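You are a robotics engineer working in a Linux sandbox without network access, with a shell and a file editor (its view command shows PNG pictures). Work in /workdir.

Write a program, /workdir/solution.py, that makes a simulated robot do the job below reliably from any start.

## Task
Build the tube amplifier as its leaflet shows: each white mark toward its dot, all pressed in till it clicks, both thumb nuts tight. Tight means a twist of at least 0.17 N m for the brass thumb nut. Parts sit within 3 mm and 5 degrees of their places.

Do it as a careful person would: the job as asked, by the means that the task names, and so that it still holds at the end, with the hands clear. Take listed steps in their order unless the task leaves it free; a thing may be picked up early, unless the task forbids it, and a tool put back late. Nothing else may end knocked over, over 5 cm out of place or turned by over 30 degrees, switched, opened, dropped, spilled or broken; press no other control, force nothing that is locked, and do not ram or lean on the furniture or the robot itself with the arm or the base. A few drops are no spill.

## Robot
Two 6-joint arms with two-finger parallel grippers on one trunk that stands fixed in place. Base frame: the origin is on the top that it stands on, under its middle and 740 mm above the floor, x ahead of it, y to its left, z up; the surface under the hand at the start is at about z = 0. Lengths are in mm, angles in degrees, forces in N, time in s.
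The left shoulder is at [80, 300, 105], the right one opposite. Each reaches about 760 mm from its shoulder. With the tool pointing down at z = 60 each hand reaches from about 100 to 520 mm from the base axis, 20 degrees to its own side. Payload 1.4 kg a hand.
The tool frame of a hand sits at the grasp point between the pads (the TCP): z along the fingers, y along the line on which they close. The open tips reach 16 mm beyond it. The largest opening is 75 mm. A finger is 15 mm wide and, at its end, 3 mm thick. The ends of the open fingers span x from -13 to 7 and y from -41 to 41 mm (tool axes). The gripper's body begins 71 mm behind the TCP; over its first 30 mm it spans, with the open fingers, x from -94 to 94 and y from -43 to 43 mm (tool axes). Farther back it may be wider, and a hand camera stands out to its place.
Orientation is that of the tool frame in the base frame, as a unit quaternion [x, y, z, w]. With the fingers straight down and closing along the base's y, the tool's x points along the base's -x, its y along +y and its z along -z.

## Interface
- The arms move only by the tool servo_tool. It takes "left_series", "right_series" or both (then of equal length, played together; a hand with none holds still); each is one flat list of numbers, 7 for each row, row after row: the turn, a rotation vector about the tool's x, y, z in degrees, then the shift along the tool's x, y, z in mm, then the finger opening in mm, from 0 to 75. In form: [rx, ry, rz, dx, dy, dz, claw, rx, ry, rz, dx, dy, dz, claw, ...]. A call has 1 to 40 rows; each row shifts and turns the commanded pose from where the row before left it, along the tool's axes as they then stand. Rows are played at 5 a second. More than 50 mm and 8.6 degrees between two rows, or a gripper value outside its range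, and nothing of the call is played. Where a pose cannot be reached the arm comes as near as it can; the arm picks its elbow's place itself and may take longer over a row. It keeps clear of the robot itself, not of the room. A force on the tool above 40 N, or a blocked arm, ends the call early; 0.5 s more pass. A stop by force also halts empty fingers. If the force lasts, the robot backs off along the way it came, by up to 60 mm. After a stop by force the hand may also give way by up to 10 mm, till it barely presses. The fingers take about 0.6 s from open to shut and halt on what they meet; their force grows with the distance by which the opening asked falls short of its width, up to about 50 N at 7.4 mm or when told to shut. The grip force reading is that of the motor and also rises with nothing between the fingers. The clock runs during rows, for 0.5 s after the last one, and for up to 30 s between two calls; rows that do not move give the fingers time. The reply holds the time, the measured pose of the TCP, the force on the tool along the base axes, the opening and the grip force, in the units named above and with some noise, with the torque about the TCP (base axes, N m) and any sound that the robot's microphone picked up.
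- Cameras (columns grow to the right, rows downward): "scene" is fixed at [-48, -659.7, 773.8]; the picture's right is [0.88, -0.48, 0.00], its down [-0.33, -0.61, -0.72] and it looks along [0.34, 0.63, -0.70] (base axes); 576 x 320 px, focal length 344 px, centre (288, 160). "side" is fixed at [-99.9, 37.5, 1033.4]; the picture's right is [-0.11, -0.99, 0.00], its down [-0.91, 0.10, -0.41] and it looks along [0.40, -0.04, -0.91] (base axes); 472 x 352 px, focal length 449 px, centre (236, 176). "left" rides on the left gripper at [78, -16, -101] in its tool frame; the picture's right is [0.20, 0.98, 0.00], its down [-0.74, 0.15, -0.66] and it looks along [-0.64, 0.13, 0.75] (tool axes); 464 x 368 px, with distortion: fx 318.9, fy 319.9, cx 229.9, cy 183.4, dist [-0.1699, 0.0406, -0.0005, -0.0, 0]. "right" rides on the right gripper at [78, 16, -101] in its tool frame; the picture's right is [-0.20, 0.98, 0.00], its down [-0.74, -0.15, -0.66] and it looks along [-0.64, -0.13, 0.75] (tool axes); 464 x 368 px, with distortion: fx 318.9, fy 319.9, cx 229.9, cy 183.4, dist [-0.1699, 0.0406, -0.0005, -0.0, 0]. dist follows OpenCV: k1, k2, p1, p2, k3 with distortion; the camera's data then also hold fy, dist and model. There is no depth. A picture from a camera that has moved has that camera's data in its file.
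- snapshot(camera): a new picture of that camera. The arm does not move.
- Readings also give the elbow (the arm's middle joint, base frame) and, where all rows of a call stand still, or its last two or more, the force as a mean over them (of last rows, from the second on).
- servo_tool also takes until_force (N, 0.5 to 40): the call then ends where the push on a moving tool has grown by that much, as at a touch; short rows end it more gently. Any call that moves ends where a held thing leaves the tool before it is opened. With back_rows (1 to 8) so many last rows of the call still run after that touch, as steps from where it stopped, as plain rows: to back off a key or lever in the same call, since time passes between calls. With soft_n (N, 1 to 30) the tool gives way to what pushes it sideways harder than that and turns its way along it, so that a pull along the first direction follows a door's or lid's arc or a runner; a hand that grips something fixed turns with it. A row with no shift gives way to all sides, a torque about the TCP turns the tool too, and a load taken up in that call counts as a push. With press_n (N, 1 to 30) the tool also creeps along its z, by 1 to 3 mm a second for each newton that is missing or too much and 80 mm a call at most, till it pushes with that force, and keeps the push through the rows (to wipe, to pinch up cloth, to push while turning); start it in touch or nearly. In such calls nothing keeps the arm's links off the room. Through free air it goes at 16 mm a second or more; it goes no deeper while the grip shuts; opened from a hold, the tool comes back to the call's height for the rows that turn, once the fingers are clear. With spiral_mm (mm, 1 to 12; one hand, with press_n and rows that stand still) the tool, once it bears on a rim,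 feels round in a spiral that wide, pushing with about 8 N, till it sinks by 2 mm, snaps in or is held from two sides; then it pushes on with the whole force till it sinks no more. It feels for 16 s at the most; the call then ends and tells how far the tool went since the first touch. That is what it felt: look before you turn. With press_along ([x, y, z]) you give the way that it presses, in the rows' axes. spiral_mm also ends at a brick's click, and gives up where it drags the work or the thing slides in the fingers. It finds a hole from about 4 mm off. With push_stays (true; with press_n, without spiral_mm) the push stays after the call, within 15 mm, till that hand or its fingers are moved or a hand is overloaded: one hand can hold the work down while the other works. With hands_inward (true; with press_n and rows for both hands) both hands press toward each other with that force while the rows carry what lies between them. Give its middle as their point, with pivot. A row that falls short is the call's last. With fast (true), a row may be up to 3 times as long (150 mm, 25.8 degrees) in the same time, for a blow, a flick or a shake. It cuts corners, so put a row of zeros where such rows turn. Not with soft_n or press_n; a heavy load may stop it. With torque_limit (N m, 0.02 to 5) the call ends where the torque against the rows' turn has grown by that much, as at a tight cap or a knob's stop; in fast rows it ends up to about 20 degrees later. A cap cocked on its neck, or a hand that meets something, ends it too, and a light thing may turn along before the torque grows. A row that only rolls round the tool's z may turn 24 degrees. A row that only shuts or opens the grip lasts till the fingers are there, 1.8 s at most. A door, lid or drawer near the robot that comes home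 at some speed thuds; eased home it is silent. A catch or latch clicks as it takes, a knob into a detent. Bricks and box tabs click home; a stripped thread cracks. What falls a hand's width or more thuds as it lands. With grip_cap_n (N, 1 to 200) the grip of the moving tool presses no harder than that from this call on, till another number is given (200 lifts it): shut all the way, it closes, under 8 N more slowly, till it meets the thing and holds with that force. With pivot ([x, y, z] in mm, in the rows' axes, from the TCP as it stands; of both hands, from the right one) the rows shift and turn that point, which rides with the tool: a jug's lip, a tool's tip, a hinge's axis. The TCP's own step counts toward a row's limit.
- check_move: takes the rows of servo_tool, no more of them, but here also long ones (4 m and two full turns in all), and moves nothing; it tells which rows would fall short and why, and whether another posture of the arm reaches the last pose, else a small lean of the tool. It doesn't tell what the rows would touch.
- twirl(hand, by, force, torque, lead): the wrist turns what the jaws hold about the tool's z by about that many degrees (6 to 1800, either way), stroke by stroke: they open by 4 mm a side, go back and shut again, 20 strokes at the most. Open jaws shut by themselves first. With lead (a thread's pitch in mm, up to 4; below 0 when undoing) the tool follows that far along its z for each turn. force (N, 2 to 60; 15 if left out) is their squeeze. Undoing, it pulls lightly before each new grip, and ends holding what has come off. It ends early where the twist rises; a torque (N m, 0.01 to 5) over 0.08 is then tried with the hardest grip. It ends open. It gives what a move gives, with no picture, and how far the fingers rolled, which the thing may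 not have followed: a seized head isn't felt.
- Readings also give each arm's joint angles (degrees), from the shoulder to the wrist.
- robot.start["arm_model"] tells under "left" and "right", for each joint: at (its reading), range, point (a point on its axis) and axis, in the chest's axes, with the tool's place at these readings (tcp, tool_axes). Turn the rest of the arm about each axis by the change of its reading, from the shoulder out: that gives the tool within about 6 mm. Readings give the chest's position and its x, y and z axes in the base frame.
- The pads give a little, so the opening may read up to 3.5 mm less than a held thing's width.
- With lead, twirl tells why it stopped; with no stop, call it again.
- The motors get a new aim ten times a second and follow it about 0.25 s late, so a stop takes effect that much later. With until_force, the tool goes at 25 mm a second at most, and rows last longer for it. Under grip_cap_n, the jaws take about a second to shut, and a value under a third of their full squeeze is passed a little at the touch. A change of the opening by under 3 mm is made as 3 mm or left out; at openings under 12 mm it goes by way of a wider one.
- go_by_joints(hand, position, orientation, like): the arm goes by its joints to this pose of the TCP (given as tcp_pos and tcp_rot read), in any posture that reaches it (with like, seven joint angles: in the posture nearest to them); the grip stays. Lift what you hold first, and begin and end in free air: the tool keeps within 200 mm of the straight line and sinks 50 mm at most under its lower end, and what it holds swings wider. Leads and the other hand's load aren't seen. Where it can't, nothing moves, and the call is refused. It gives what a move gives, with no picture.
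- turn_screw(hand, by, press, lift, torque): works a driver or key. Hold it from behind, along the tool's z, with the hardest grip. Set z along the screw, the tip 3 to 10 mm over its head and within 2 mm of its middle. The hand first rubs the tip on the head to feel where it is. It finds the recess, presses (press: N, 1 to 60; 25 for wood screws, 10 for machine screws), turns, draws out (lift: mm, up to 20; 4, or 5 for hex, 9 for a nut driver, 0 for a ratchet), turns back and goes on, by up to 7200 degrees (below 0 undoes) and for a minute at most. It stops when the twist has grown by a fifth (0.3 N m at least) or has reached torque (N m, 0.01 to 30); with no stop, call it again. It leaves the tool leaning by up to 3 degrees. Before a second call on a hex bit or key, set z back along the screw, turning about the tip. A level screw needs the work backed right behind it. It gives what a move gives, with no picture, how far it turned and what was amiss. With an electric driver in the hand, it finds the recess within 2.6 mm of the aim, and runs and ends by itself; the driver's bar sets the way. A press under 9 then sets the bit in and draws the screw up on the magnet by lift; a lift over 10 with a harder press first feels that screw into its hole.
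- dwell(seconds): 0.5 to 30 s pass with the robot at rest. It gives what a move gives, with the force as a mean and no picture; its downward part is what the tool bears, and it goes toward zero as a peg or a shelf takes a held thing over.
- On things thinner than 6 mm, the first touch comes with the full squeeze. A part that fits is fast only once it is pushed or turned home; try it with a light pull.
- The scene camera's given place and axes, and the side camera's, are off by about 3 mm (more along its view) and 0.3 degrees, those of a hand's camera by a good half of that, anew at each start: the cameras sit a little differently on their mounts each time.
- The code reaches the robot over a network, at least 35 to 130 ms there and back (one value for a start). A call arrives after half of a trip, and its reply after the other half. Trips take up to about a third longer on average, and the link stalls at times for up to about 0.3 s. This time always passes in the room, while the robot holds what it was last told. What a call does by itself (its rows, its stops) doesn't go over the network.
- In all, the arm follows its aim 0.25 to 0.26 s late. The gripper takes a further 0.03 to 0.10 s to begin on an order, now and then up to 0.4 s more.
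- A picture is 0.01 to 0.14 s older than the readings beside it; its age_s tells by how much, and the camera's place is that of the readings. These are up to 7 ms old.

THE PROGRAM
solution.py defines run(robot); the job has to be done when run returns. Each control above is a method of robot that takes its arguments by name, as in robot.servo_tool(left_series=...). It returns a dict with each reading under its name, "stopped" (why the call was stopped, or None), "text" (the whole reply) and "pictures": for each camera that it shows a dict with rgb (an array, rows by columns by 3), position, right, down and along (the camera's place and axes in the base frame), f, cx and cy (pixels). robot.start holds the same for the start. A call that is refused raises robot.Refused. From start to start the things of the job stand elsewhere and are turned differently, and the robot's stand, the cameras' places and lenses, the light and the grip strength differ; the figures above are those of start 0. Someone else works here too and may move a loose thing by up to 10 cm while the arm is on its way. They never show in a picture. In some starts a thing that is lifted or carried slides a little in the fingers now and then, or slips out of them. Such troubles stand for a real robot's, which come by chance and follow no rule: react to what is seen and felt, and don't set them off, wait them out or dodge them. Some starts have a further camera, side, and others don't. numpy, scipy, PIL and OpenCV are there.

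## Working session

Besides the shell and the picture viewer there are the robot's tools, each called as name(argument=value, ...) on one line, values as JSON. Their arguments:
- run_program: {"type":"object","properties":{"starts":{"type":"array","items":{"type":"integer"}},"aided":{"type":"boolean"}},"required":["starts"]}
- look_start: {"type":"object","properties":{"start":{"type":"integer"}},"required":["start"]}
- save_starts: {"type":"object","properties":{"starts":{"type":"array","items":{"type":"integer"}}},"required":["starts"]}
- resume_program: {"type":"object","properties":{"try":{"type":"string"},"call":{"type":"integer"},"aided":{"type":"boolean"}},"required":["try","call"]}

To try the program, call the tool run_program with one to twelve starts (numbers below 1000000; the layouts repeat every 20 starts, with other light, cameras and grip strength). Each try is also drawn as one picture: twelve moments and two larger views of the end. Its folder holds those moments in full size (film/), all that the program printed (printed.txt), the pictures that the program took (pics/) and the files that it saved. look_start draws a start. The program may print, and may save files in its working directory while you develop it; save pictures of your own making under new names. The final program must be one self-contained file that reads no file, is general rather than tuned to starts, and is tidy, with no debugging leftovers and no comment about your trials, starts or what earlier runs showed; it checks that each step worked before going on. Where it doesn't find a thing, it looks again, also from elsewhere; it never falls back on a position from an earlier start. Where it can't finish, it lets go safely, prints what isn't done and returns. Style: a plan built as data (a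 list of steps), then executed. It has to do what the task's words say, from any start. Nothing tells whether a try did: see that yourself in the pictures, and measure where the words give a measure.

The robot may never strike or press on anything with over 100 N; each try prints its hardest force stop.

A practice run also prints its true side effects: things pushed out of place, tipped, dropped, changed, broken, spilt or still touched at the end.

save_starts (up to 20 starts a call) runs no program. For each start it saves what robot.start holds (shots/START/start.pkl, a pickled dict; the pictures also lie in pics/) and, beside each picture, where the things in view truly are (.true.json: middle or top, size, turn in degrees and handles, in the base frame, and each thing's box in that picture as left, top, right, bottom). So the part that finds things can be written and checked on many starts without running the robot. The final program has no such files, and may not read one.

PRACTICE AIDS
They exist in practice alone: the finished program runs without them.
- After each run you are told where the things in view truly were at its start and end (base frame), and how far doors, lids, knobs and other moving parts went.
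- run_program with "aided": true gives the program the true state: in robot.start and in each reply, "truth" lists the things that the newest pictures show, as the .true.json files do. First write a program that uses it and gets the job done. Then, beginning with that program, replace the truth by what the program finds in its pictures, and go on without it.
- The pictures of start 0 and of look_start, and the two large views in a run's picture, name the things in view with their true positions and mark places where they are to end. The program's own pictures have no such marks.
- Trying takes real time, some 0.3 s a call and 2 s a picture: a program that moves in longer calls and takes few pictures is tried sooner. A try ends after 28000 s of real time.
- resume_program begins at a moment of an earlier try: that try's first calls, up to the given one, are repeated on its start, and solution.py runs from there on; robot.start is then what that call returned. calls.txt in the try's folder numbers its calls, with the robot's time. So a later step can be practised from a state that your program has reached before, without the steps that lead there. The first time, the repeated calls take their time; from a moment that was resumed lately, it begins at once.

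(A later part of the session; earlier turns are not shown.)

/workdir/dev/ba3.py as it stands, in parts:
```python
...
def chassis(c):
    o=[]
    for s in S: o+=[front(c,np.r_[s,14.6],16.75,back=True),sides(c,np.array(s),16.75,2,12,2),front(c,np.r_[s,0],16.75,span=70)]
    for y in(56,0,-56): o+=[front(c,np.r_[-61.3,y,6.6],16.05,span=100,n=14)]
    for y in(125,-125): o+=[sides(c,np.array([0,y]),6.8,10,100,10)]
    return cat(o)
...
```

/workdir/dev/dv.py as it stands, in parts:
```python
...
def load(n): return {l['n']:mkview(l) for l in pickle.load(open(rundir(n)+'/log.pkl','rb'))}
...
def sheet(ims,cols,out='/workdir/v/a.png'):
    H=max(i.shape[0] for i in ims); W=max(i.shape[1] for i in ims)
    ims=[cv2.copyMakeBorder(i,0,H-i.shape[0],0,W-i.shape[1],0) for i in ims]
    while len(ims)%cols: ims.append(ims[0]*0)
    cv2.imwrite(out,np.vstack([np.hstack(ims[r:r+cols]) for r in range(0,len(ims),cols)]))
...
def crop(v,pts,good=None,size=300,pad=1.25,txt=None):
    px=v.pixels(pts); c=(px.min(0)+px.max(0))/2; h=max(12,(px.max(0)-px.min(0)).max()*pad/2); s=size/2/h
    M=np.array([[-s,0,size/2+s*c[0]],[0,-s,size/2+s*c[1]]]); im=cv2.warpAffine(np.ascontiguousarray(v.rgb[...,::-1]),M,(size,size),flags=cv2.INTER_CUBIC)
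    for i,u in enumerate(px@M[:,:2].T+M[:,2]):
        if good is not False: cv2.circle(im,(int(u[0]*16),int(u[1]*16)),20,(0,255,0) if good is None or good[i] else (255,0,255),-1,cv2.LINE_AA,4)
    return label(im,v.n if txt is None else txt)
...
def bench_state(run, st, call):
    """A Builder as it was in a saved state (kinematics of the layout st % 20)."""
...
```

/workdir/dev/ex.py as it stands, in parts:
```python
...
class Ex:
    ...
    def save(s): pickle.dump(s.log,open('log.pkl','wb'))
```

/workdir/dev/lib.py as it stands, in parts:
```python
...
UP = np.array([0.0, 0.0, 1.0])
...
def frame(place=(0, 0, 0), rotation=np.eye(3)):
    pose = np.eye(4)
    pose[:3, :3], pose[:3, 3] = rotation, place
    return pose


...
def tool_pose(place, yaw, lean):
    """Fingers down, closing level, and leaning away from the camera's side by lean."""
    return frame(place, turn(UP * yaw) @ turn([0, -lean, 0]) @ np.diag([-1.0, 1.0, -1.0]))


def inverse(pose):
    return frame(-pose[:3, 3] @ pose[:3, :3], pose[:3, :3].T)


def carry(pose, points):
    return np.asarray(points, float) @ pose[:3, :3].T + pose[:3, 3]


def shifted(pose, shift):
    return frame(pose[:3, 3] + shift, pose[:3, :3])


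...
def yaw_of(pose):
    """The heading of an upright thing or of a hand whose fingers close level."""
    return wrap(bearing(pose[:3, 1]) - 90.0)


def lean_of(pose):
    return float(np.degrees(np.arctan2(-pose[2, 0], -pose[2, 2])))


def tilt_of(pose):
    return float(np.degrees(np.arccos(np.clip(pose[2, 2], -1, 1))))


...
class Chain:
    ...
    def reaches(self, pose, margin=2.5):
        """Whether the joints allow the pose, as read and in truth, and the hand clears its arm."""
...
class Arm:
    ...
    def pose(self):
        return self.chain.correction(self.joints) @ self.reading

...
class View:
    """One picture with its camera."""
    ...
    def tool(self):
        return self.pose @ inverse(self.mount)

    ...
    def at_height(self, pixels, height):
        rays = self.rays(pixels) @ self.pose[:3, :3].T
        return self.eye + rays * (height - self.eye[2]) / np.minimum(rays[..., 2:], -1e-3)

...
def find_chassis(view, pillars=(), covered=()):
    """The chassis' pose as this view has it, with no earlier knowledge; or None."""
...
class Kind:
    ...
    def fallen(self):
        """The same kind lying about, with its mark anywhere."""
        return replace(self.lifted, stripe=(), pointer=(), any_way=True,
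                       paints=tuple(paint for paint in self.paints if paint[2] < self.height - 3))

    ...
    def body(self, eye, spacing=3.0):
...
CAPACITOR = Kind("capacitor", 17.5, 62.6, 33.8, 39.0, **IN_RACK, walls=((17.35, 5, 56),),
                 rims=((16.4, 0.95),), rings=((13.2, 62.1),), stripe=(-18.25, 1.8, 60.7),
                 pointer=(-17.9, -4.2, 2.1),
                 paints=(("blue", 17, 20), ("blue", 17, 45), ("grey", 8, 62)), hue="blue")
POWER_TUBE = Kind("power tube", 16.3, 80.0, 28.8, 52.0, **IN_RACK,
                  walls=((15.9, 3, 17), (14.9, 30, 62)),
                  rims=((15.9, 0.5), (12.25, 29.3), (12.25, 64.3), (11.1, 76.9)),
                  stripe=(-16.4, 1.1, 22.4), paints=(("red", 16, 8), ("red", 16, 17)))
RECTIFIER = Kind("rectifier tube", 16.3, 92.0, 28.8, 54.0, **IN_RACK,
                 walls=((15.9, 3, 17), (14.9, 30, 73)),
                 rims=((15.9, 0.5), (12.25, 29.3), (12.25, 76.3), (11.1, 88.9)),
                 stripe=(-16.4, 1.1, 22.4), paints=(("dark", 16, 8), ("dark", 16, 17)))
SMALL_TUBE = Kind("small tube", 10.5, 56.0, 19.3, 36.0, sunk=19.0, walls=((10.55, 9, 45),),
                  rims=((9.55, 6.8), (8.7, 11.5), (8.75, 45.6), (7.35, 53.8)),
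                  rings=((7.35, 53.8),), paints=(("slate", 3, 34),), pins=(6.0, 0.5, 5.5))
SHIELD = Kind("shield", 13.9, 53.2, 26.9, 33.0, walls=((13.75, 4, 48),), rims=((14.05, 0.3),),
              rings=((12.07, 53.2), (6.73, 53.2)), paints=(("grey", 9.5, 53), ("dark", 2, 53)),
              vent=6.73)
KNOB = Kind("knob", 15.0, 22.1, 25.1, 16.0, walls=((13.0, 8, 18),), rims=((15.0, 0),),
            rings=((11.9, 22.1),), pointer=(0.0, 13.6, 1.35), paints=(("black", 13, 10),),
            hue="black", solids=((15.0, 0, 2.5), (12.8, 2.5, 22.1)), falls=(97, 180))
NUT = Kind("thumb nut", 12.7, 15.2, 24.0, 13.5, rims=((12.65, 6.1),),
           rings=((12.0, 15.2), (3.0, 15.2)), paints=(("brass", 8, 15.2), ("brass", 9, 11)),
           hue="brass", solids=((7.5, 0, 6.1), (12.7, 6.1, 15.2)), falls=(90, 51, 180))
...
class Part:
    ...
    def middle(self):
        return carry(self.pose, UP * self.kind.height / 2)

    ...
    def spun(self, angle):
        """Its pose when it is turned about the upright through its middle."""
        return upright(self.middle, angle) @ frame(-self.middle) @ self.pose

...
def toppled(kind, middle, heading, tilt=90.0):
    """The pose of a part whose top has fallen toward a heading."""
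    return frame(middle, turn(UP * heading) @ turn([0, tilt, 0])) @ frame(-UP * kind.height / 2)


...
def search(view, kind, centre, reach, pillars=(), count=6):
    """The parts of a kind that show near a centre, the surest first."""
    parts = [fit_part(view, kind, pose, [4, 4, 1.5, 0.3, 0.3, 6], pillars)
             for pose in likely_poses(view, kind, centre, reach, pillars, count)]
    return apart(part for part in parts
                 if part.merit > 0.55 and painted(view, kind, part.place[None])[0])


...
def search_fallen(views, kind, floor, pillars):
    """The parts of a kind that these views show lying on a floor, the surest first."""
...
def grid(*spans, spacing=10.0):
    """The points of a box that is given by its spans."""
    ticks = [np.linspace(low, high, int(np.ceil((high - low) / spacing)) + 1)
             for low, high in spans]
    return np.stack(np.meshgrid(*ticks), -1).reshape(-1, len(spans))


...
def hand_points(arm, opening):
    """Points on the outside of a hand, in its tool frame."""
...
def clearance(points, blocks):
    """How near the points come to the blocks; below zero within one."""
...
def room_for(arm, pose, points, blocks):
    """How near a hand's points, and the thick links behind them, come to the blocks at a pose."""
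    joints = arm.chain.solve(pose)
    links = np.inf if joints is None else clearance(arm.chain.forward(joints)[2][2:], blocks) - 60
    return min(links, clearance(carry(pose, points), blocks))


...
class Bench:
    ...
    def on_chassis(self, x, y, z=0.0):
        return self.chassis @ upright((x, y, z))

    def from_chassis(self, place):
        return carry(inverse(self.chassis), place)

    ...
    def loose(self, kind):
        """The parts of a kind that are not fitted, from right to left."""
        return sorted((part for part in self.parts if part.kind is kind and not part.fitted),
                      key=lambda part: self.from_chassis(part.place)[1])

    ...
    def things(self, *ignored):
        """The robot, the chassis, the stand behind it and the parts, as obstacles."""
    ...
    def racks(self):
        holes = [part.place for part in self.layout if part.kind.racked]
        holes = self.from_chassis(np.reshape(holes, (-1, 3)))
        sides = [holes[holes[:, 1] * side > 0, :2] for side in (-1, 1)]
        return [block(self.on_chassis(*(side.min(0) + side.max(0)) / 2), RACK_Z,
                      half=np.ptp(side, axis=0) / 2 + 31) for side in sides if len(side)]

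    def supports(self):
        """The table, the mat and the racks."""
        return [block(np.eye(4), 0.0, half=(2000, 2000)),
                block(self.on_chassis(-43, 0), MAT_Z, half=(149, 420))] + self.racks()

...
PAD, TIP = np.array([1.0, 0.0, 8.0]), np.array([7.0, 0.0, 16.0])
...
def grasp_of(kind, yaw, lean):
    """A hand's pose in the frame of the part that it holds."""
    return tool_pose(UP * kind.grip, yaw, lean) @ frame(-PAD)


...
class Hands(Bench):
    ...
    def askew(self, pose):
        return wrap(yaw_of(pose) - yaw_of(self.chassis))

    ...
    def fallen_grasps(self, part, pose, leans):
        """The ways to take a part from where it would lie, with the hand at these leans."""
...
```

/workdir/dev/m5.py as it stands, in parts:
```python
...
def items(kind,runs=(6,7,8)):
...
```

```bash
cd /workdir; cat src/b_arm.py
```

```text
# ---------------------------------------------------------------- the arms

class Chain:
    """The kinematics of one arm, with a model of how its readings err."""

    # Joint offsets, sag of the three pitch joints, shift and turn of the base and of the camera.
    SPREAD = np.repeat([0.7, 3.0, 0.7, 3.0, 0.7, 1.8, 0.2], 3)
    # The joints' springs in N m per radian.
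    STIFFNESS = np.array([85.0, 85.0, 85.0, 11.0, 11.0, 11.0])
    # Points in the left hand's tool frame, and how far they have to stay from its own upper arm.
    BUMPERS = np.array([(77, -20, -129, 80), (78, 0, -101, 80), (0, 0, 0, 80), (-40, 0, -65, 129)])

    def __init__(self, model, chest):
        self.used = [i for i, axis in enumerate(model["axis"]) if any(axis)]
        self.home = np.array(model["at"])[self.used]
        self.limits = np.array(model["range"])[self.used]
        self.points = carry(chest, np.array(model["point"])[self.used])
        axes = np.array(model["axis"])[self.used] @ chest[:3, :3].T
        self.axes = axes / np.linalg.norm(axes, axis=1, keepdims=True)
        tool_axes = Rotation.from_matrix(np.array(model["tool_axes"]).T).as_matrix()
        self.tool = chest @ frame(model["tcp"], tool_axes)
        self.home_jacobian = self.forward(self.home)[1]
        self.side = np.sign(self.points[0, 1])
        self.errors = np.zeros(len(self.SPREAD))
        self.berth = 0.0

    def forward(self, joints):
        """The tool's pose, its Jacobian and the joints' places."""
        rotation, shift, points, axes = np.eye(3), np.zeros(3), [], []
        for point, axis, angle in zip(self.points, self.axes, joints - self.home):
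            points.append(rotation @ point + shift)
            axes.append(rotation @ axis)
            rotation = rotation @ turn(axis * angle)
            shift = points[-1] - rotation @ point
        pose = frame(shift, rotation) @ self.tool
        axes, points = np.array(axes), np.array(points)
        return pose, np.vstack([np.radians(np.cross(axes, pose[:3, 3] - points)).T, axes.T]), points

    def solve(self, pose):
        """Joint angles for a pose, whatever their limits, or None."""
        joints = self.home
        for _ in range(30):
            reached, jacobian, _ = self.forward(joints)
            miss = gap(reached, pose)
            if np.abs(miss).max() < 0.02:
                return self.home + wrap(joints - self.home)
            step = np.linalg.solve(jacobian.T @ jacobian + 1e-3 * np.eye(6), jacobian.T @ miss)
            joints = joints + step * min(1.0, 20.0 / np.abs(step).max())
        return None

    def margin(self, joints):
        return min((joints - self.limits[:, 0]).min(), (self.limits[:, 1] - joints).min())

    def offsets(self, jacobian, errors):
        offsets = errors[:6].copy()
        offsets[1:4] += errors[6:9] * (self.home_jacobian - jacobian)[2, 1:4] / np.radians(300.0)
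        return offsets

    def footing(self, errors):
        """The base's displacement, given that the TCP is read about right at the start."""
        drift = self.home_jacobian[:3] @ errors[:6]
        return nudged(frame(self.tool[:3, 3]), errors[9:15]) @ frame(-self.tool[:3, 3] - drift)

    def correction(self, joints, errors=None):
        """The transform that takes a read pose to the true one."""
        errors = self.errors if errors is None else errors
        read, jacobian, _ = self.forward(joints)
        true = self.forward(joints + self.offsets(jacobian, errors))[0]
        return self.footing(errors) @ true @ inverse(read)

    def mount(self, nominal, errors=None):
        """The camera's pose in the tool's frame."""
        return nudged(nominal, (self.errors if errors is None else errors)[15:])

    def joints_for(self, pose):
        """What the joints read when the tool truly is at this pose, or None."""
        joints = self.solve(inverse(self.footing(self.errors)) @ pose)
        if joints is None:
            return None
        return joints - self.offsets(self.forward(joints)[1], self.errors)

    def reaches(self, pose, margin=2.5):
        """Whether the joints allow the pose, as read and in truth, and the hand clears its arm."""
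        joints, true = self.joints_for(pose), self.solve(pose)
        if joints is None or true is None:
            return False
        if self.margin(joints) < margin or self.margin(true) < margin - 1.5:
            return False
        read, _, (_, shoulder, elbow, *_) = self.forward(joints)
        upper_arm = np.vstack([np.linspace(shoulder - 100 * UP, shoulder, 4),
                               np.linspace(shoulder, elbow, 10)])
        hand = carry(read, self.BUMPERS[:, :3] * [1, self.side, 1])
        room = np.linalg.norm(upper_arm[:, None] - hand, axis=2) - self.BUMPERS[:, 3]
        return room.min() > self.berth

    def wound(self, joints, lever, force):
        """How far a force, at a lever from the TCP, winds the joints' springs."""
        jacobian = self.forward(joints + self.errors[:6])[1]
        torque = np.degrees(jacobian[:3]).T @ force + jacobian[3:].T @ np.cross(lever, force)
        return np.degrees(torque / 1000 / self.STIFFNESS)

    def loaded(self, aim, lever, force):
        """The aim that makes the hand, resting at aim, push with just this force."""
        joints = self.solve(aim)
        if joints is None:
            raise Trouble("a pose is out of reach")
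        wound = self.forward(joints + self.wound(joints, lever, force))[0]
        return wound @ inverse(self.forward(joints)[0]) @ aim


class Link:
    """The robot, its newest reply and what it has heard."""

    def __init__(self, robot):
        self.robot, self.reply, self.sounds = robot, robot.start, []

    def call(self, control, **arguments):
        reply = getattr(self.robot, control)(**arguments)
        self.sounds += [line for line in reply["text"].splitlines() if line.startswith("heard")]
        return reply

    def play(self, aims, rest=0, **options):
        """Sends the commanded poses of one or both arms as rows, which count in tenths."""
        count = max(map(len, aims.values())) + rest
        for first in range(0, count, 40):
            series = {}
            for arm, poses in aims.items():
                rows = []
                for index in range(first, min(first + 40, count)):
                    step = inverse(arm.aim) @ poses[index] if index < len(poses) else np.eye(4)
                    row = np.round([*angles(step[:3, :3]), *step[:3, 3], arm.claw], 1)
                    arm.aim = arm.aim @ frame(row[3:6], turn(row[:3]))
                    rows += row.tolist()
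                series[arm.name + "_series"] = rows
            try:
                self.reply = self.call("servo_tool", **series, **options)
                short = [line for line in self.reply["text"].splitlines() if "out of reach" in line]
                stopped = self.reply["stopped"] or " ".join(short)
            except self.robot.Refused as refusal:
                stopped = str(refusal)
            if stopped:
                for arm in aims:
                    arm.aim = arm.reading
                    if "robot's body" in stopped:
                        arm.chain.berth = min(16.0, arm.chain.berth + 8.0)
                raise Stopped(stopped)

    def heard(self, sound):
        return any(sound in line for line in self.sounds)


class Arm:
    """Moves one hand through true poses."""

    OPEN = 75.0

    def __init__(self, link, name):
        self.link, self.name, start = link, name, link.robot.start
        chest = frame(start["chest position"], np.array(start["chest axes"]).T)
        self.chain = Chain(start["arm_model"][name], chest)
        self.base, self.side = self.chain.points[0], self.chain.side
        self.rest = np.array([260.0, self.base[1], 210.0])
        self.aim = self.reading
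        self.claw = self.OPEN
        # The camera's given place is off by a shift that stays the same in the base frame.
        camera = picture_pose(start["pictures"][name])
        self.lens = frame((78, -16 * self.side, -101), (inverse(self.reading) @ camera)[:3, :3])
        self.misplaced = (camera - self.reading @ self.lens)[:3, 3]
        # The part in the hand, its pose there as last seen, and as it was taken.
        self.part = self.hold = self.taken = None
        # Where along the tool's y the camera sees the fingers meet.
        self.middle = 0.0

    def read(self, quantity):
        return np.array(self.link.reply["%s_%s" % (self.name, quantity)], float)

    @property
    def reading(self):
        return frame(self.read("tcp_pos"), Rotation.from_quat(self.read("tcp_rot")).as_matrix())

    @property
    def joints(self):
        return self.read("joint angles")[self.chain.used]

    @property
    def pose(self):
        return self.chain.correction(self.joints) @ self.reading

    @property
    def opening(self):
        return float(self.read("opening"))

    @property
    def parked(self):
        return np.linalg.norm(self.pose[:3, 3] - self.rest) < 30

    @property
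    def lag(self):
        """How far the hand is from where it is told to be."""
        return float(np.linalg.norm(gap(self.reading, self.aim)[:3]))

    def as_read(self, pose):
        joints = self.chain.joints_for(pose)
        if joints is None:
            raise Trouble("a pose is out of the %s arm's reach" % self.name)
        return inverse(self.chain.correction(joints)) @ pose

    def play(self, aims, rest=0, **options):
        self.link.play({self: aims}, rest, **options)

    def move(self, *poses, step=20.0, swing=6.0, rest=0):
        """Goes through true poses in straight lines."""
        aims = [self.aim]
        for pose in poses:
            aims += between(aims[-1], self.as_read(pose), step, swing)
        self.play(aims[1:], rest)

    def nudge(self, change, step=20.0, rest=0):
        """Shifts and turns the commanded pose."""
        change = np.r_[change, np.zeros(6 - len(change))]
        self.play(between(self.aim, nudged(self.aim, change), step, 6.0), rest)

    def settle(self, pose, within=0.8, tries=5):
        """Works against the joints' friction till the hand is at the pose."""
        for _ in range(tries):
            miss = gap(self.pose, pose)
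            there = np.linalg.norm(miss[:3]) < within and np.linalg.norm(miss[3:]) < 0.8
            if there or self.lag > 18:
                break
            self.nudge(miss * [0.8, 0.8, 0.6, 0.6, 0.6, 0.6])

    def gives(self):
        """Whether what the hand holds follows a light pull upward."""
        low = self.pose[2, 3]
        self.nudge(UP * (9 + max(0.0, self.reading[2, 3] - self.aim[2, 3])), step=4)
        say('  pulled', round(self.pose[2, 3] - low, 1), self.read('contact_force'))
        return self.pose[2, 3] - low > 2.5

    def fingers(self, opening, rest=2, **options):
        self.claw = float(np.clip(opening, 0.0, self.OPEN))
        self.play([], rest, **options)

    def look(self):
        """A picture of the hand's camera, placed by the calibrated readings."""
        view = View(self.link.call("snapshot", camera=self.name)["pictures"][self.name])
        view.hand, view.joints, view.opening = self.name, self.joints, self.opening
        view.reading = shifted(view.pose, -self.misplaced) @ inverse(self.lens)
        self.place(view)
        return view

    def place(self, view, errors=None):
        view.mount = self.chain.mount(self.lens, errors)
        view.pose = self.chain.correction(view.joints, errors) @ view.reading @ view.mount
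```

```bash
cd /workdir; grep -n "== state" runs/055_start273/out.txt | grep -E "right capacitor|right thumb nut|right small"; ./p <<'E'
import json
from PIL import Image
def pv(run,n):
    f=glob.glob(f'/workdir/runs/{run}/pics/{n:03d}_*.json'); f=[x for x in f if 'true' not in x][0]
    d=json.load(open(f)); d['rgb']=np.array(Image.open(f[:-5]+'.png').convert('RGB'))
    v=View(d); v.hand=f.split('_')[-1][:-5]; v.opening=75.; v.n=n
    s=1 if v.hand=='left' else -1
    R=np.array([[0.2*s,0.98,0],[-0.74,0.15*s,-0.66],[-0.64,0.13*s,0.75]]).T
    v.mount=frame((78,-16*s,-101),Rotation.from_matrix(R).as_matrix()); return v
for run,ns in (('056_start309',(716,719,721,723,725,727)),('056_start304',(179,302,325))):
  for n in ns:
    v=pv(run,n); f=find_chassis(v); print(run,n,v.tool[:3,3],f and (f.pose[:3,3],yaw_of(f.pose),tilt_of(f.pose),f.count))
E
```

```text
66:[134] == state fit the right capacitor
183:[295] == state fit the right small tube
490:[717] == state fit the right thumb nut
056_start309 716 [ 257.97 -223.69  154.02] None
056_start309 719 [ 214.13 -200.79  158.02] None
056_start309 721 [ 263.63 -232.27  142.99] None
056_start309 723 [ 280.43 -267.74  143.07] None
056_start309 725 [ 235.64 -190.31  138.64] None
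056_start309 727 [ 264.62 -228.05  145.03] None
056_start304 179 [ 372.56 -345.94  154.06] None
056_start304 302 [ 290.38 -275.36  170.13] (array([324.62, -21.13,  54.93]), 7.76746781965312, 0.9403322459348517, 111)
056_start304 325 [ 168.41 -403.96  145.85] None
```

```bash
cd /workdir; cat >> dev/dv.py <<'E'
def pv(run,n):
    """a view from a final build's picture, as read"""
    import json
    from PIL import Image
    f=glob.glob(f'/workdir/runs/{run}/pics/{n:03d}_*.json'); f=[x for x in f if 'true' not in x][0]
    d=json.load(open(f)); d['rgb']=np.array(Image.open(f[:-5]+'.png').convert('RGB'))
    v=View(d); v.hand=f.split('_')[-1][:-5]; v.opening=75.; v.n=n
    s=1 if v.hand=='left' else -1
    R=np.array([[0.2*s,0.98,0],[-0.74,0.15*s,-0.66],[-0.64,0.13*s,0.75]]).T
    v.mount=frame((78,-16*s,-101),Rotation.from_matrix(R).as_matrix()); return v
E
./p <<'E'
V=[pv('056_start309',n) for n in (716,719,721,723,725,727)]
px=[(228,96),(268,138),(237,100),(238,98),(236,97),(236,95)]
ims=[]
for v,u in zip(V,px):
    c=v.at_height(np.array(u,float),20.)
    floor=np.r_[c[:2],9]+grid((-15,15),(-15,15),(0,0),spacing=2.5)
    S=search_fallen([v],NUT,floor,[])
    print(v.n,c,[(p.middle.round().tolist(),round(p.heading),round(tilt_of(p.pose)),round(p.merit,2)) for p in S[:3]])
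    ims.append(crop(v,carry(S[0].pose,NUT.fallen.body(carry(inverse(S[0].pose),v.eye))[:,:3]),None,400,3.0))
sheet(ims,3)
E
```

```text
716 [ 302.59 -210.23   20.  ] [([301.0, -212.0, 18.0], 25, 87, 0.37), ([312.0, -209.0, 3.0], 18, 152, np.float64(0.32)), ([313.0, -211.0, 3.0], 128, 54, 0.31)]
719 [ 309.3  -213.74   20.  ] [([316.0, -216.0, 13.0], -143, 177, np.float64(0.37)), ([302.0, -214.0, 26.0], 30, 82, 0.3), ([311.0, -216.0, 15.0], 129, 45, 0.22)]
721 [ 302.26 -212.31   20.  ] [([309.0, -208.0, 10.0], -130, 167, np.float64(0.38)), ([299.0, -213.0, 21.0], 23, 87, 0.37), ([307.0, -209.0, 13.0], -130, 52, 0.3)]
723 [ 302.08 -212.54   20.  ] [([298.0, -218.0, 27.0], 24, 83, 0.34), ([301.0, -217.0, 24.0], 64, 83, 0.23), ([304.0, -215.0, 23.0], 95, 118, 0.19)]
725 [ 308.98 -209.56   20.  ] [([300.0, -208.0, 28.0], 32, 83, 0.23), ([306.0, -208.0, 24.0], -164, 87, 0.21), ([306.0, -208.0, 21.0], -10, 102, 0.01)]
727 [ 302.56 -211.31   20.  ] [([300.0, -213.0, 19.0], 25, 86, 0.42), ([305.0, -211.0, 19.0], -158, 56, 0.28), ([309.0, -209.0, 9.0], -102, 156, np.float64(0.26))]
```

View /workdir/v/a.png

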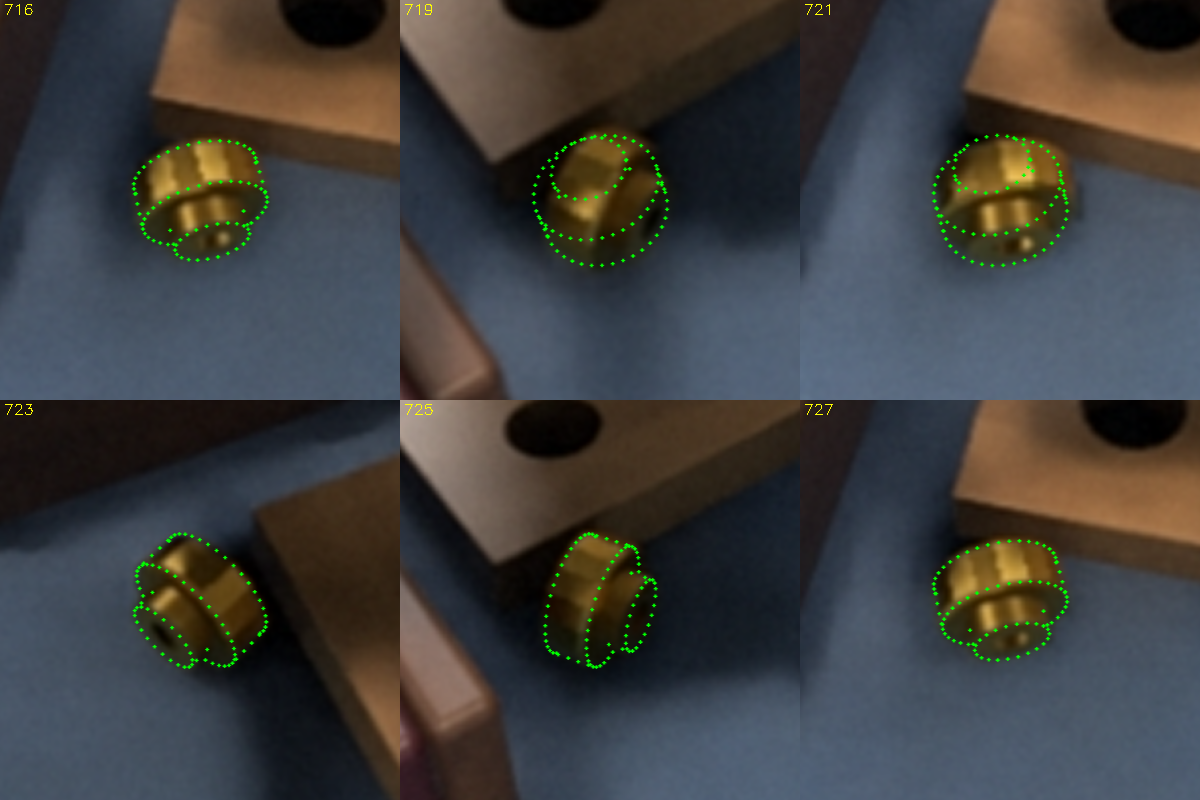

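```bash
cd /workdir; ./p <<'E'
B=bench_state(55,273,717)
print(B.chassis[:3,3],yaw_of(B.chassis)); print([(p.kind.name,B.from_chassis(p.place).round()) for p in B.layout])
print(np.array(B.racks()).round(1))
nut=B.loose(NUT); print([B.from_chassis(n.place) for n in nut])
part=max(nut,key=lambda p:B.from_chassis(p.place)[0])
for dx,hd in ((-54,25),(-54,10),(-56,40)):
    c=B.on_chassis(dx,-208)[:3,3]; c[2]=9+12.7
    part.pose=toppled(NUT,c,yaw_of(B.chassis)+hd,90)
    t=time.time()
    leans=range(-38,47,4)
    sq=B.fallen_grasps(part,part.pose,leans)
    ak=[(s,w) for s in range(30,180,30) for w in B.fallen_grasps(part,part.spun(s),leans)]
    print(dx,hd,len(sq),[(s,round(w.cost,1),round(lean_of(part.spun(s)@w.grasp)),round(B.askew(part.spun(s)@w.grasp))) for s,w in ak][:10],time.time()-t)
    # why
    arm=B.arms['right']; blocks=B.things(part)
    for spin in (0,30,150):
      for lean in range(-10,60,10):
        for along in (-3,):
            pose=part.spun(spin)@frame((0,0,along))@grasp_of(NUT,0,lean+90) if 0 else None
      for side in (1,-1):
        for lean in range(-38,47,12):
            g=frame((0,0,-3))@grasp_of(NUT,90-90*side,lean+side*90); P=part.spun(spin)@g
            if abs(B.askew(P))>100: continue
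            pts=hand_points(arm,40); sag=0.05*np.linalg.norm((pts-TIP)[:,[0,2]],axis=1,keepdims=True)
            print('   ',spin,side,lean,'yaw',round(B.askew(P)),'lean',round(lean_of(P)),'sup',round(clearance(carry(P,pts)-UP*sag,B.supports()),1),'room',round(room_for(arm,P,pts,blocks),1),arm.chain.reaches(P,4),arm.chain.reaches(shifted(P,UP*35)))
    break
E
```

```text
[360.04 -45.66  60.2 ] -1.4552197543893612
[('guard bar', array([-155.,    0.,  -38.])), ('transformer', array([  63., -302.,  -34.])), ('transformer', array([ 65., 378., -35.])), ('capacitor', array([ 62., 303., -34.])), ('capacitor', array([  63., -379.,  -35.])), ('power tube', array([ 62., 230., -35.])), ('power tube', array([  62., -229.,  -35.])), ('rectifier tube', array([ -13., -228.,  -35.])), ('thumb nut', array([ -92., -228.,  -51.])), ('thumb nut', array([-152., -227.,  -50.])), ('knob', array([-91., 379., -51.])), ('knob', array([ -90., -379.,  -52.])), ('shield', array([-91., 228., -52.])), ('shield', array([ -92., -304.,  -52.])), ('shield', array([-91., 304., -51.])), ('small tube', array([ -13., -303.,  -51.])), ('small tube', array([-12., 303., -51.])), ('small tube', array([-12., 228., -51.]))]
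[[ 377.1 -349.4    1.    -0.    68.9  106.3    0.    25.5]
 [ 394.1  256.4    1.    -0.    69.5  105.7    0.    25.5]]
[array([ -92.33, -228.31,  -51.17]), array([-152.37, -227.  ,  -50.4 ])]
-54 25 0 [] 0.3717639446258545
    0 1 -38 yaw 25 lean -38 sup -3.3 room -48.4 False False
    0 1 -26 yaw 25 lean -26 sup -3.3 room -43.9 True False
    0 1 -14 yaw 25 lean -14 sup -3.3 room -43.1 True True
    0 1 -2 yaw 25 lean -2 sup -3.1 room -36.2 True True
    0 1 10 yaw 25 lean 10 sup -3.0 room -24.5 True True
    0 1 22 yaw 25 lean 22 sup -3.4 room -14.0 True True
    0 1 34 yaw 25 lean 34 sup -3.4 room -1.4 True True
    0 1 46 yaw 25 lean 46 sup -3.4 room 2.6 False False
    30 1 -38 yaw 55 lean -38 sup -3.3 room -78.9 False False
    30 1 -26 yaw 55 lean -26 sup -3.3 room -74.2 True True
    30 1 -14 yaw 55 lean -14 sup -3.3 room -72.0 True True
    30 1 -2 yaw 55 lean -2 sup -3.1 room -47.3 True True
    30 1 10 yaw 55 lean 10 sup -3.2 room -24.9 True True
    30 1 22 yaw 55 lean 22 sup -3.4 room -5.0 True True
    30 1 34 yaw 55 lean 34 sup -3.4 room 0.7 True True
    30 1 46 yaw 55 lean 46 sup -3.4 room 7.3 True True
    150 -1 -38 yaw -5 lean -38 sup -3.2 room -29.3 False False
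    150 -1 -26 yaw -5 lean -26 sup -2.1 room -27.1 True True
    150 -1 -14 yaw -5 lean -14 sup -1.0 room -25.2 True True
    150 -1 -2 yaw -5 lean -2 sup 0.2 room -22.4 True True
    150 -1 10 yaw -5 lean 10 sup 2.7 room -19.8 True True
    150 -1 22 yaw -5 lean 22 sup 3.0 room -16.0 True True
    150 -1 34 yaw -5 lean 34 sup 2.7 room -4.3 True True
    150 -1 46 yaw -5 lean 46 sup 2.8 room -5.7 True True
```

```bash
cd /workdir; for d in runs/0[345]*_start*; do if grep -qE "left the tool|is lost" $d/printed.txt 2>/dev/null; then s=${d##*start}; echo "$(basename $d) | $(grep -E 'left the tool|is lost' $d/printed.txt | sed -E 's/fit the //; s/: stopped in row.*//; s/: the .* is lost/(lost)/' | tr '\n' ',' | cut -c1-90) | $(grep -c . $d/printed.txt) | $(grep -m1 -B1 'not done' $d/printed.txt | head -1 | cut -c1-90)"; fi; done; ls -d runs/0[345]*_start* | wc -l
```

```text
039_start8011 | right transformer, | 31 | take the hands clear: right hand out of reach, approached as far as the arm can: row 1 (ro
039_start9012 | left transformer, | 21 | fit the left shield: a shield is not to be found
042_start116 | right thumb nut, | 1 | 
044_start6006 | left power tube, | 24 | fit the left power tube: the left hand finds no free way
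046_start6014 | right capacitor(lost),right small tube(lost),left shield(lost), | 12 | fit the right shield: there is no way to hold the shield
046_start6015 | left power tube(lost),rectifier tube(lost), | 18 | fit the rectifier tube: a rectifier tube is not to be found
046_start6016 | rectifier tube(lost), | 15 | fit the rectifier tube: a shield is not where it was
046_start6017 | left transformer(lost), | 20 | fit the left transformer: a transformer is not to be found
046_start6018 | left transformer(lost),right capacitor(lost), | 19 | fit the right capacitor: the fallen capacitor is not where it was
046_start6019 | right capacitor(lost),left power tube(lost), | 17 | fit the left power tube: the power tube is not where it was
046_start6020 | left transformer(lost), | 20 | fit the left transformer: a transformer is not to be found
046_start6021 | right capacitor(lost),right small tube(lost), | 16 | fit the right small tube: there is no way to hold the fallen small tube
046_start6022 | left power tube(lost), | 16 | fit the left power tube: there is no way to hold the fallen power tube
046_start6023 | rectifier tube(lost), | 16 | fit the rectifier tube: a rectifier tube is not to be found
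046_start8002 | right thumb nut, | 18 | fit the right thumb nut: the fallen thumb nut is not where it was
047_start241 | left thumb nut, | 14 | fit the left thumb nut: the fallen thumb nut is not where it was
047_start243 | left thumb nut, | 2 | 
048_start243 | right thumb nut,left thumb nut, | 15 | fit the left thumb nut: the fallen thumb nut is not where it was
050_start5003 | fetch 5,fetch 5, | 4 | 
054_start269 | right capacitor, | 21 | fit the left shield: there is no way to hold the shield
054_start5816 | left transformer, | 28 | fit the left transformer: a transformer is not to be found
056_start304 | right capacitor,right capacitor, | 40 | fit the middle small tube: there is no way to hold the small tube
056_start308 | left thumb nut, | 2 | 
056_start309 | right thumb nut, | 14 | fit the right thumb nut: there is no way to hold the fallen thumb nut
162
```

```bash
cd /workdir; ./p <<'E'
B=bench_state(55,273,134); arm=B.arms['right']
for n,u in ((189,(245,165)),(191,(230,140)),(343,(240,143))):
    v=pv('056_start304',n); z=25.5 if n<300 else 9
    c=v.at_height(np.array(u,float),z+17.5)
    floor=np.r_[c[:2],z]+grid((-20,20),(-20,20),(-8,8),spacing=4)
    S=search_fallen([v],CAPACITOR,floor,[]); cap=S[0]
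    print(n,'tool',v.tool[:3,3],'yaw',round(yaw_of(v.tool)),'lean',round(lean_of(v.tool)),'cap',cap.middle,round(cap.heading),round(tilt_of(cap.pose)),round(cap.merit,2))
    dz=cap.middle[2]-17.5-z
    near={}
    for k in (RECTIFIER,POWER_TUBE,SMALL_TUBE,SHIELD,KNOB):
        F=search(v,k,np.r_[c[:2],k.stands+dz],110)
        if F: near[k.name]=F[0]; print('   ',k.name,F[0].place,round(F[0].merit,2))
    for along in (-12,0,12):
      for lean in (round(lean_of(v.tool)),):
        P=tool_pose(carry(cap.pose,UP*(39+along)),yaw_of(v.tool),lean)@frame(-PAD)
        print('   along',along,P[:3,3],{k:round(clearance(carry(P,hand_points(arm,50)),[p.block]),1) for k,p in near.items()},{k:round(clearance(carry(P,hand_points(arm,58)),[p.block]),1) for k,p in near.items()})
E
sed -n 186,200p runs/056_start304/calls.txt
```

```text
189 tool [ 370.44 -273.26   95.32] yaw -50 lean -14 cap [ 384.05 -288.35   44.11] 130 89 0.34
    power tube [ 412.53 -242.06   26.83] 0.67
   along -12 [ 388.68 -293.86   51.59] {'power tube': 10.4} {'power tube': 7.6}
   along 0 [ 380.94 -284.7    51.72] {'power tube': 0.3} {'power tube': -10.4}
   along 12 [ 373.19 -275.53   51.85] {'power tube': -9.2} {'power tube': -12.4}
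191 tool [ 383.32 -295.39   72.64] yaw -50 lean -15 cap [ 381.57 -290.95   44.49] 130 89 0.54
    power tube [ 410.25 -244.64   26.19] 0.84
   along -12 [ 386.3  -296.57   51.88] {'power tube': 10.5} {'power tube': 7.6}
   along 0 [ 378.58 -287.38   52.11] {'power tube': 0.7} {'power tube': -10.1}
   along 12 [ 370.86 -278.19   52.33] {'power tube': -8.9} {'power tube': -12.2}
343 tool [ 231.78 -326.49   77.56] yaw -82 lean 1 cap [ 233.52 -350.19   27.42] 98 89 0.36
    shield [ 260.11 -319.58    7.62] 0.82
   along -12 [ 234.2  -355.31   35.38] {'shield': 10.8} {'shield': 10.5}
   along 0 [ 232.63 -343.41   35.54] {'shield': -10.3} {'shield': -10.3}
   along 12 [ 231.06 -331.51   35.7 ] {'shield': -13.1} {'shield': -12.4}
186 436.6 s servo_tool
187 436.7 s snapshot
188 438.4 s servo_tool
189 438.5 s snapshot
190 439.8 s servo_tool
191 440.5 s servo_tool
192 441.7 s servo_tool
193 444.1 s servo_tool
194 448.7 s servo_tool
195 448.8 s snapshot
196 452.1 s servo_tool
197 452.1 s snapshot
198 456.4 s servo_tool
199 456.5 s snapshot
200 492.1 s servo_tool
```

```bash
cd /workdir; cat > solution.py <<'E'
def run(robot):
    s = robot.start
    print({k: s[k] for k in s if k.startswith("right") or k in ("t", "stopped")})
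    print(s.get("text"))
    for cam in ("right", "scene", "side"):
        try:
            r = robot.snapshot(camera=cam)
        except Exception as e:
            print(e)
    print(r.get("truth"))
E
```

```text
(no output)
```

resume_program(try="056_start304", call=191, aided=true)

```text
start 304: the program ran to its end; ended at 441 s after 3 calls; force stops 0; side effects: none; picture: runs/057_start304/film.png
truly, at the start (base frame, mm): amplifier chassis middle [350.0, -27.0, 97.0], turned -89.0 degrees; guard bar middle [198.0, -29.0, 24.0], turned -89.0 degrees; output transformer middle [409.0, 352.0, 47.0], turned -72.0 degrees; can capacitor middle [411.0, 277.0, 49.0], turned -86.0 degrees; red-based power tube middle [412.0, 202.0, 58.0], turned -100.0 degrees; control knob middle [254.0, 350.0, 20.0], turned -114.0 degrees; output transformer middle [420.0, -329.0, 47.0], turned -67.0 degrees; can capacitor middle [421.0, -404.0, 49.0], turned -81.0 degrees; red-based power tube middle [418.0, -254.0, 58.0], turned -95.0 degrees; control knob middle [266.0, -406.0, 20.0], turned -109.0 degrees; black-based rectifier tube middle [343.0, -255.0, 64.0], turned -62.0 degrees; small tube middle [337.0, 201.0, 37.0], turned -76.0 degrees; tube shield middle [256.0, 275.0, 36.0], turned -90.0 degrees; small tube middle [336.0, 276.0, 37.0], turned -104.0 degrees; tube shield middle [265.0, -331.0, 36.0], turned -118.0 degrees; small tube middle [345.0, -330.0, 37.0], turned -71.0 degrees
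truly, at the end (base frame, mm): amplifier chassis middle [350.0, -27.0, 97.0], turned -89.0 degrees; guard bar middle [198.0, -29.0, 24.0], turned -89.0 degrees; output transformer middle [410.0, 89.0, 96.0], turned -88.0 degrees; can capacitor middle [411.0, 277.0, 49.0], turned -86.0 degrees; red-based power tube middle [412.0, 202.0, 58.0], turned -100.0 degrees; control knob middle [254.0, 350.0, 20.0], turned -114.0 degrees; output transformer middle [414.0, -141.0, 96.0], turned -89.0 degrees; can capacitor middle [391.0, -300.0, 43.0], turned -146.0 degrees; red-based power tube middle [421.0, -251.0, 58.0], turned -94.0 degrees; control knob middle [266.0, -406.0, 20.0], turned -109.0 degrees; black-based rectifier tube middle [343.0, -255.0, 64.0], turned -62.0 degrees; small tube middle [337.0, 201.0, 37.0], turned -76.0 degrees; tube shield middle [256.0, 275.0, 36.0], turned -90.0 degrees; small tube middle [336.0, 276.0, 37.0], turned -104.0 degrees; tube shield middle [265.0, -331.0, 36.0], turned -118.0 degrees; small tube middle [345.0, -330.0, 37.0], turned -74.0 degrees
3, 38.7]
right_elbow: [202.1, -324.9, 337.9]
right joints allow a turn about the tool's z of: [80.0, -160.0]
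chest position: [-0.1, 0.1, 105.1]
chest axes: [[1.0, 0.0, 0.0002], [0.0, 1.0, -0.0001], [-0.0002, 0.0001, 1.0]]
[{'name': 'amplifier chassis', 'centre': [350.0, -27.0, 97.0], 'size': [344.0, 194.0, 177.0], 'yaw': -89.0, 'tilt': 0, 'foot_top_z': [9.0, 186.0]}, {'name': 'guard bar', 'centre': [198.0, -29.0, 24.0], 'size': [284.0, 40.0, 5.0], 'yaw': -89.0, 'tilt': 0, 'foot_top_z': [21.0, 26.0]}, {'name': 'output transformer', 'centre': [410.0, 89.0, 96.0], 'size': [46.0, 46.0, 72.0], 'yaw': -88.0, 'tilt': 0, 'foot_top_z': [61.0, 132.0]}, {'name': 'can capacitor', 'centre': [411.0, 277.0, 49.0], 'size': [35.0, 35.0, 76.0], 'yaw': -86.0, 'tilt': 0, 'foot_top_z': [12.0, 87.0]}, {'name': 'red-based power tube', 'centre': [412.0, 202.0, 58.0], 'size': [33.0, 33.0, 94.0], 'yaw': -100.0, 'tilt': 0, 'foot_top_z': [12.0, 105.0]}, {'name': 'control knob', 'centre': [254.0, 350.0, 20.0], 'size': [28.0, 28.0, 22.0], 'yaw': -114.0, 'tilt': 0, 'foot_top_z': [9.0, 31.0]}, {'name': 'output transformer', 'centre': [414.0, -141.0, 96.0], 'size': [46.0, 46.0, 72.0], 'yaw': -89.0, 'tilt': 0, 'foot_top_z': [61.0, 132.0]}, {'name': 'can capacitor', 'centre': [391.0, -300.0, 43.0], 'size': [35.0, 35.0, 76.0], 'yaw': -146.0, 'tilt': 90, 'foot_top_z': [19.0, 66.0]}, {'name': 'red-based power tube', 'centre': [421.0, -251.0, 58.0], 'size': [33.0, 33.0, 94.0], 'yaw': -94.0, 'tilt': 0, 'foot_top_z': [12.0, 105.0]}, {'name': 'control knob', 'centre': [266.0, -406.0, 20.0], 'size': [28.0, 28.0, 22.0], 'yaw': -109.0, 'tilt': 0, 'foot_top_z': [9.0, 31.0]}, {'name': 'black-based rectifier tube', 'centre': [343.0, -255.0, 64.0], 'size': [33.0, 33.0, 106.0], 'yaw': -62.0, 'tilt': 0, 'foot_top_z': [12.0, 117.0]}, {'name': 'small tube', 'centre': [337.0, 201.0, 37.0], 'size': [21.0, 21.0, 56.0], 'yaw': -76.0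, 'tilt': 0, 'foot_top_z': [9.0, 65.0]}, {'name': 'tube shield', 'centre': [256.0, 275.0, 36.0], 'size': [28.0, 28.0, 53.0], 'yaw': -90.0, 'tilt': 0, 'foot_top_z': [9.0, 62.0]}, {'name': 'small tube', 'centre': [336.0, 276.0, 37.0], 'size': [21.0, 21.0, 56.0], 'yaw': -104.0, 'tilt': 0, 'foot_top_z': [9.0, 65.0]}, {'name': 'tube shield', 'centre': [265.0, -331.0, 36.0], 'size': [28.0, 28.0, 53.0], 'yaw': -118.0, 'tilt': 0, 'foot_top_z': [9.0, 62.0]}, {'name': 'small tube', 'centre': [345.0, -330.0, 37.0], 'size': [21.0, 21.0, 56.0], 'yaw': -74.0, 'tilt': 0, 'foot_top_z': [9.0, 65.0]}]
```

```bash
cd /workdir; cp dev/final_1340.py solution.py; head -c 1200 runs/057_start304/printed.txt; ls runs/057_start304/pics; python3 - <<'E'
from PIL import Image
import glob
fs=sorted(glob.glob('runs/057_start304/pics/*.png'))[-4:]
ims=[Image.open(f).convert('RGB') for f in fs]
ims=[(i.rotate(180) if 'right' in f else i).resize((i.width*2,i.height*2),Image.BICUBIC) for i,f in zip(ims,fs)]
im=Image.new('RGB',(2100,1480))
for k,i in enumerate(ims): im.paste(i,((k%2)*940,(k//2)*740))
im.save('v/a.png'); print(fs)
E
```

```text
{'stopped': None, 't': 440.5, 'right_tcp_pos': [384.7, -298.2, 63.1], 'right_tcp_rot': [0.415, 0.901, 0.07, -0.103], 'right_contact_force': [-1.8, 0.8, 11.6], 'right_wrist_torque': [-0.67, -1.3, -0.26], 'right_opening': 57.7, 'right_finger_force': 0.1, 'right_joint angles': [-10.0, 28.2, 0.0, 87.3, 74.0, 79.3, 38.7], 'right_elbow': [202.1, -324.9, 337.9], "right joints allow a turn about the tool's z of": [80.0, -160.0]}
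t: 440.5
left_tcp_pos: [262.8, 300.2, 210.6]
left_tcp_rot: [0.047, 0.987, 0.001, 0.152]
left_contact_force: [-0.4, 0.3, 0.2]
left_wrist_torque: [0.02, -0.04, 0.02]
left_opening: 59.9
left_finger_force: 0.1
left_joint angles: [0.6, -17.7, 0.0, 99.0, 81.3, 89.5, -4.8]
left_elbow: [-0.1, 301.1, 355.9]
right_tcp_pos: [384.7, -298.2, 63.1]
right_tcp_rot: [0.415, 0.901, 0.07, -0.103]
right_contact_force: [-1.8, 0.8, 11.6]
right_wrist_torque: [-0.67, -1.3, -0.26]
right_opening: 57.7
right_finger_force: 0.1
right_joint angles: [-10.0, 28.2, 0.0, 87.3, 74.0, 79.3, 38.7]
right_elbow: [202.1, -324.9, 337.9]
right joints allow a turn about the tool's z of: [80.0, -160.0]
chest position: [-0.1, 0.1, 105.1]
chest axes: [[1.0, 0.0, 0.0002], [0.0, 1.0, -0.0001], [-0.0002, 0.0001, 227_right.json
227_right.png
228_scene.json
228_scene.png
229_side.json
229_side.png
['runs/057_start304/pics/227_right.png', 'runs/057_start304/pics/228_scene.png', 'runs/057_start304/pics/229_side.png']
```

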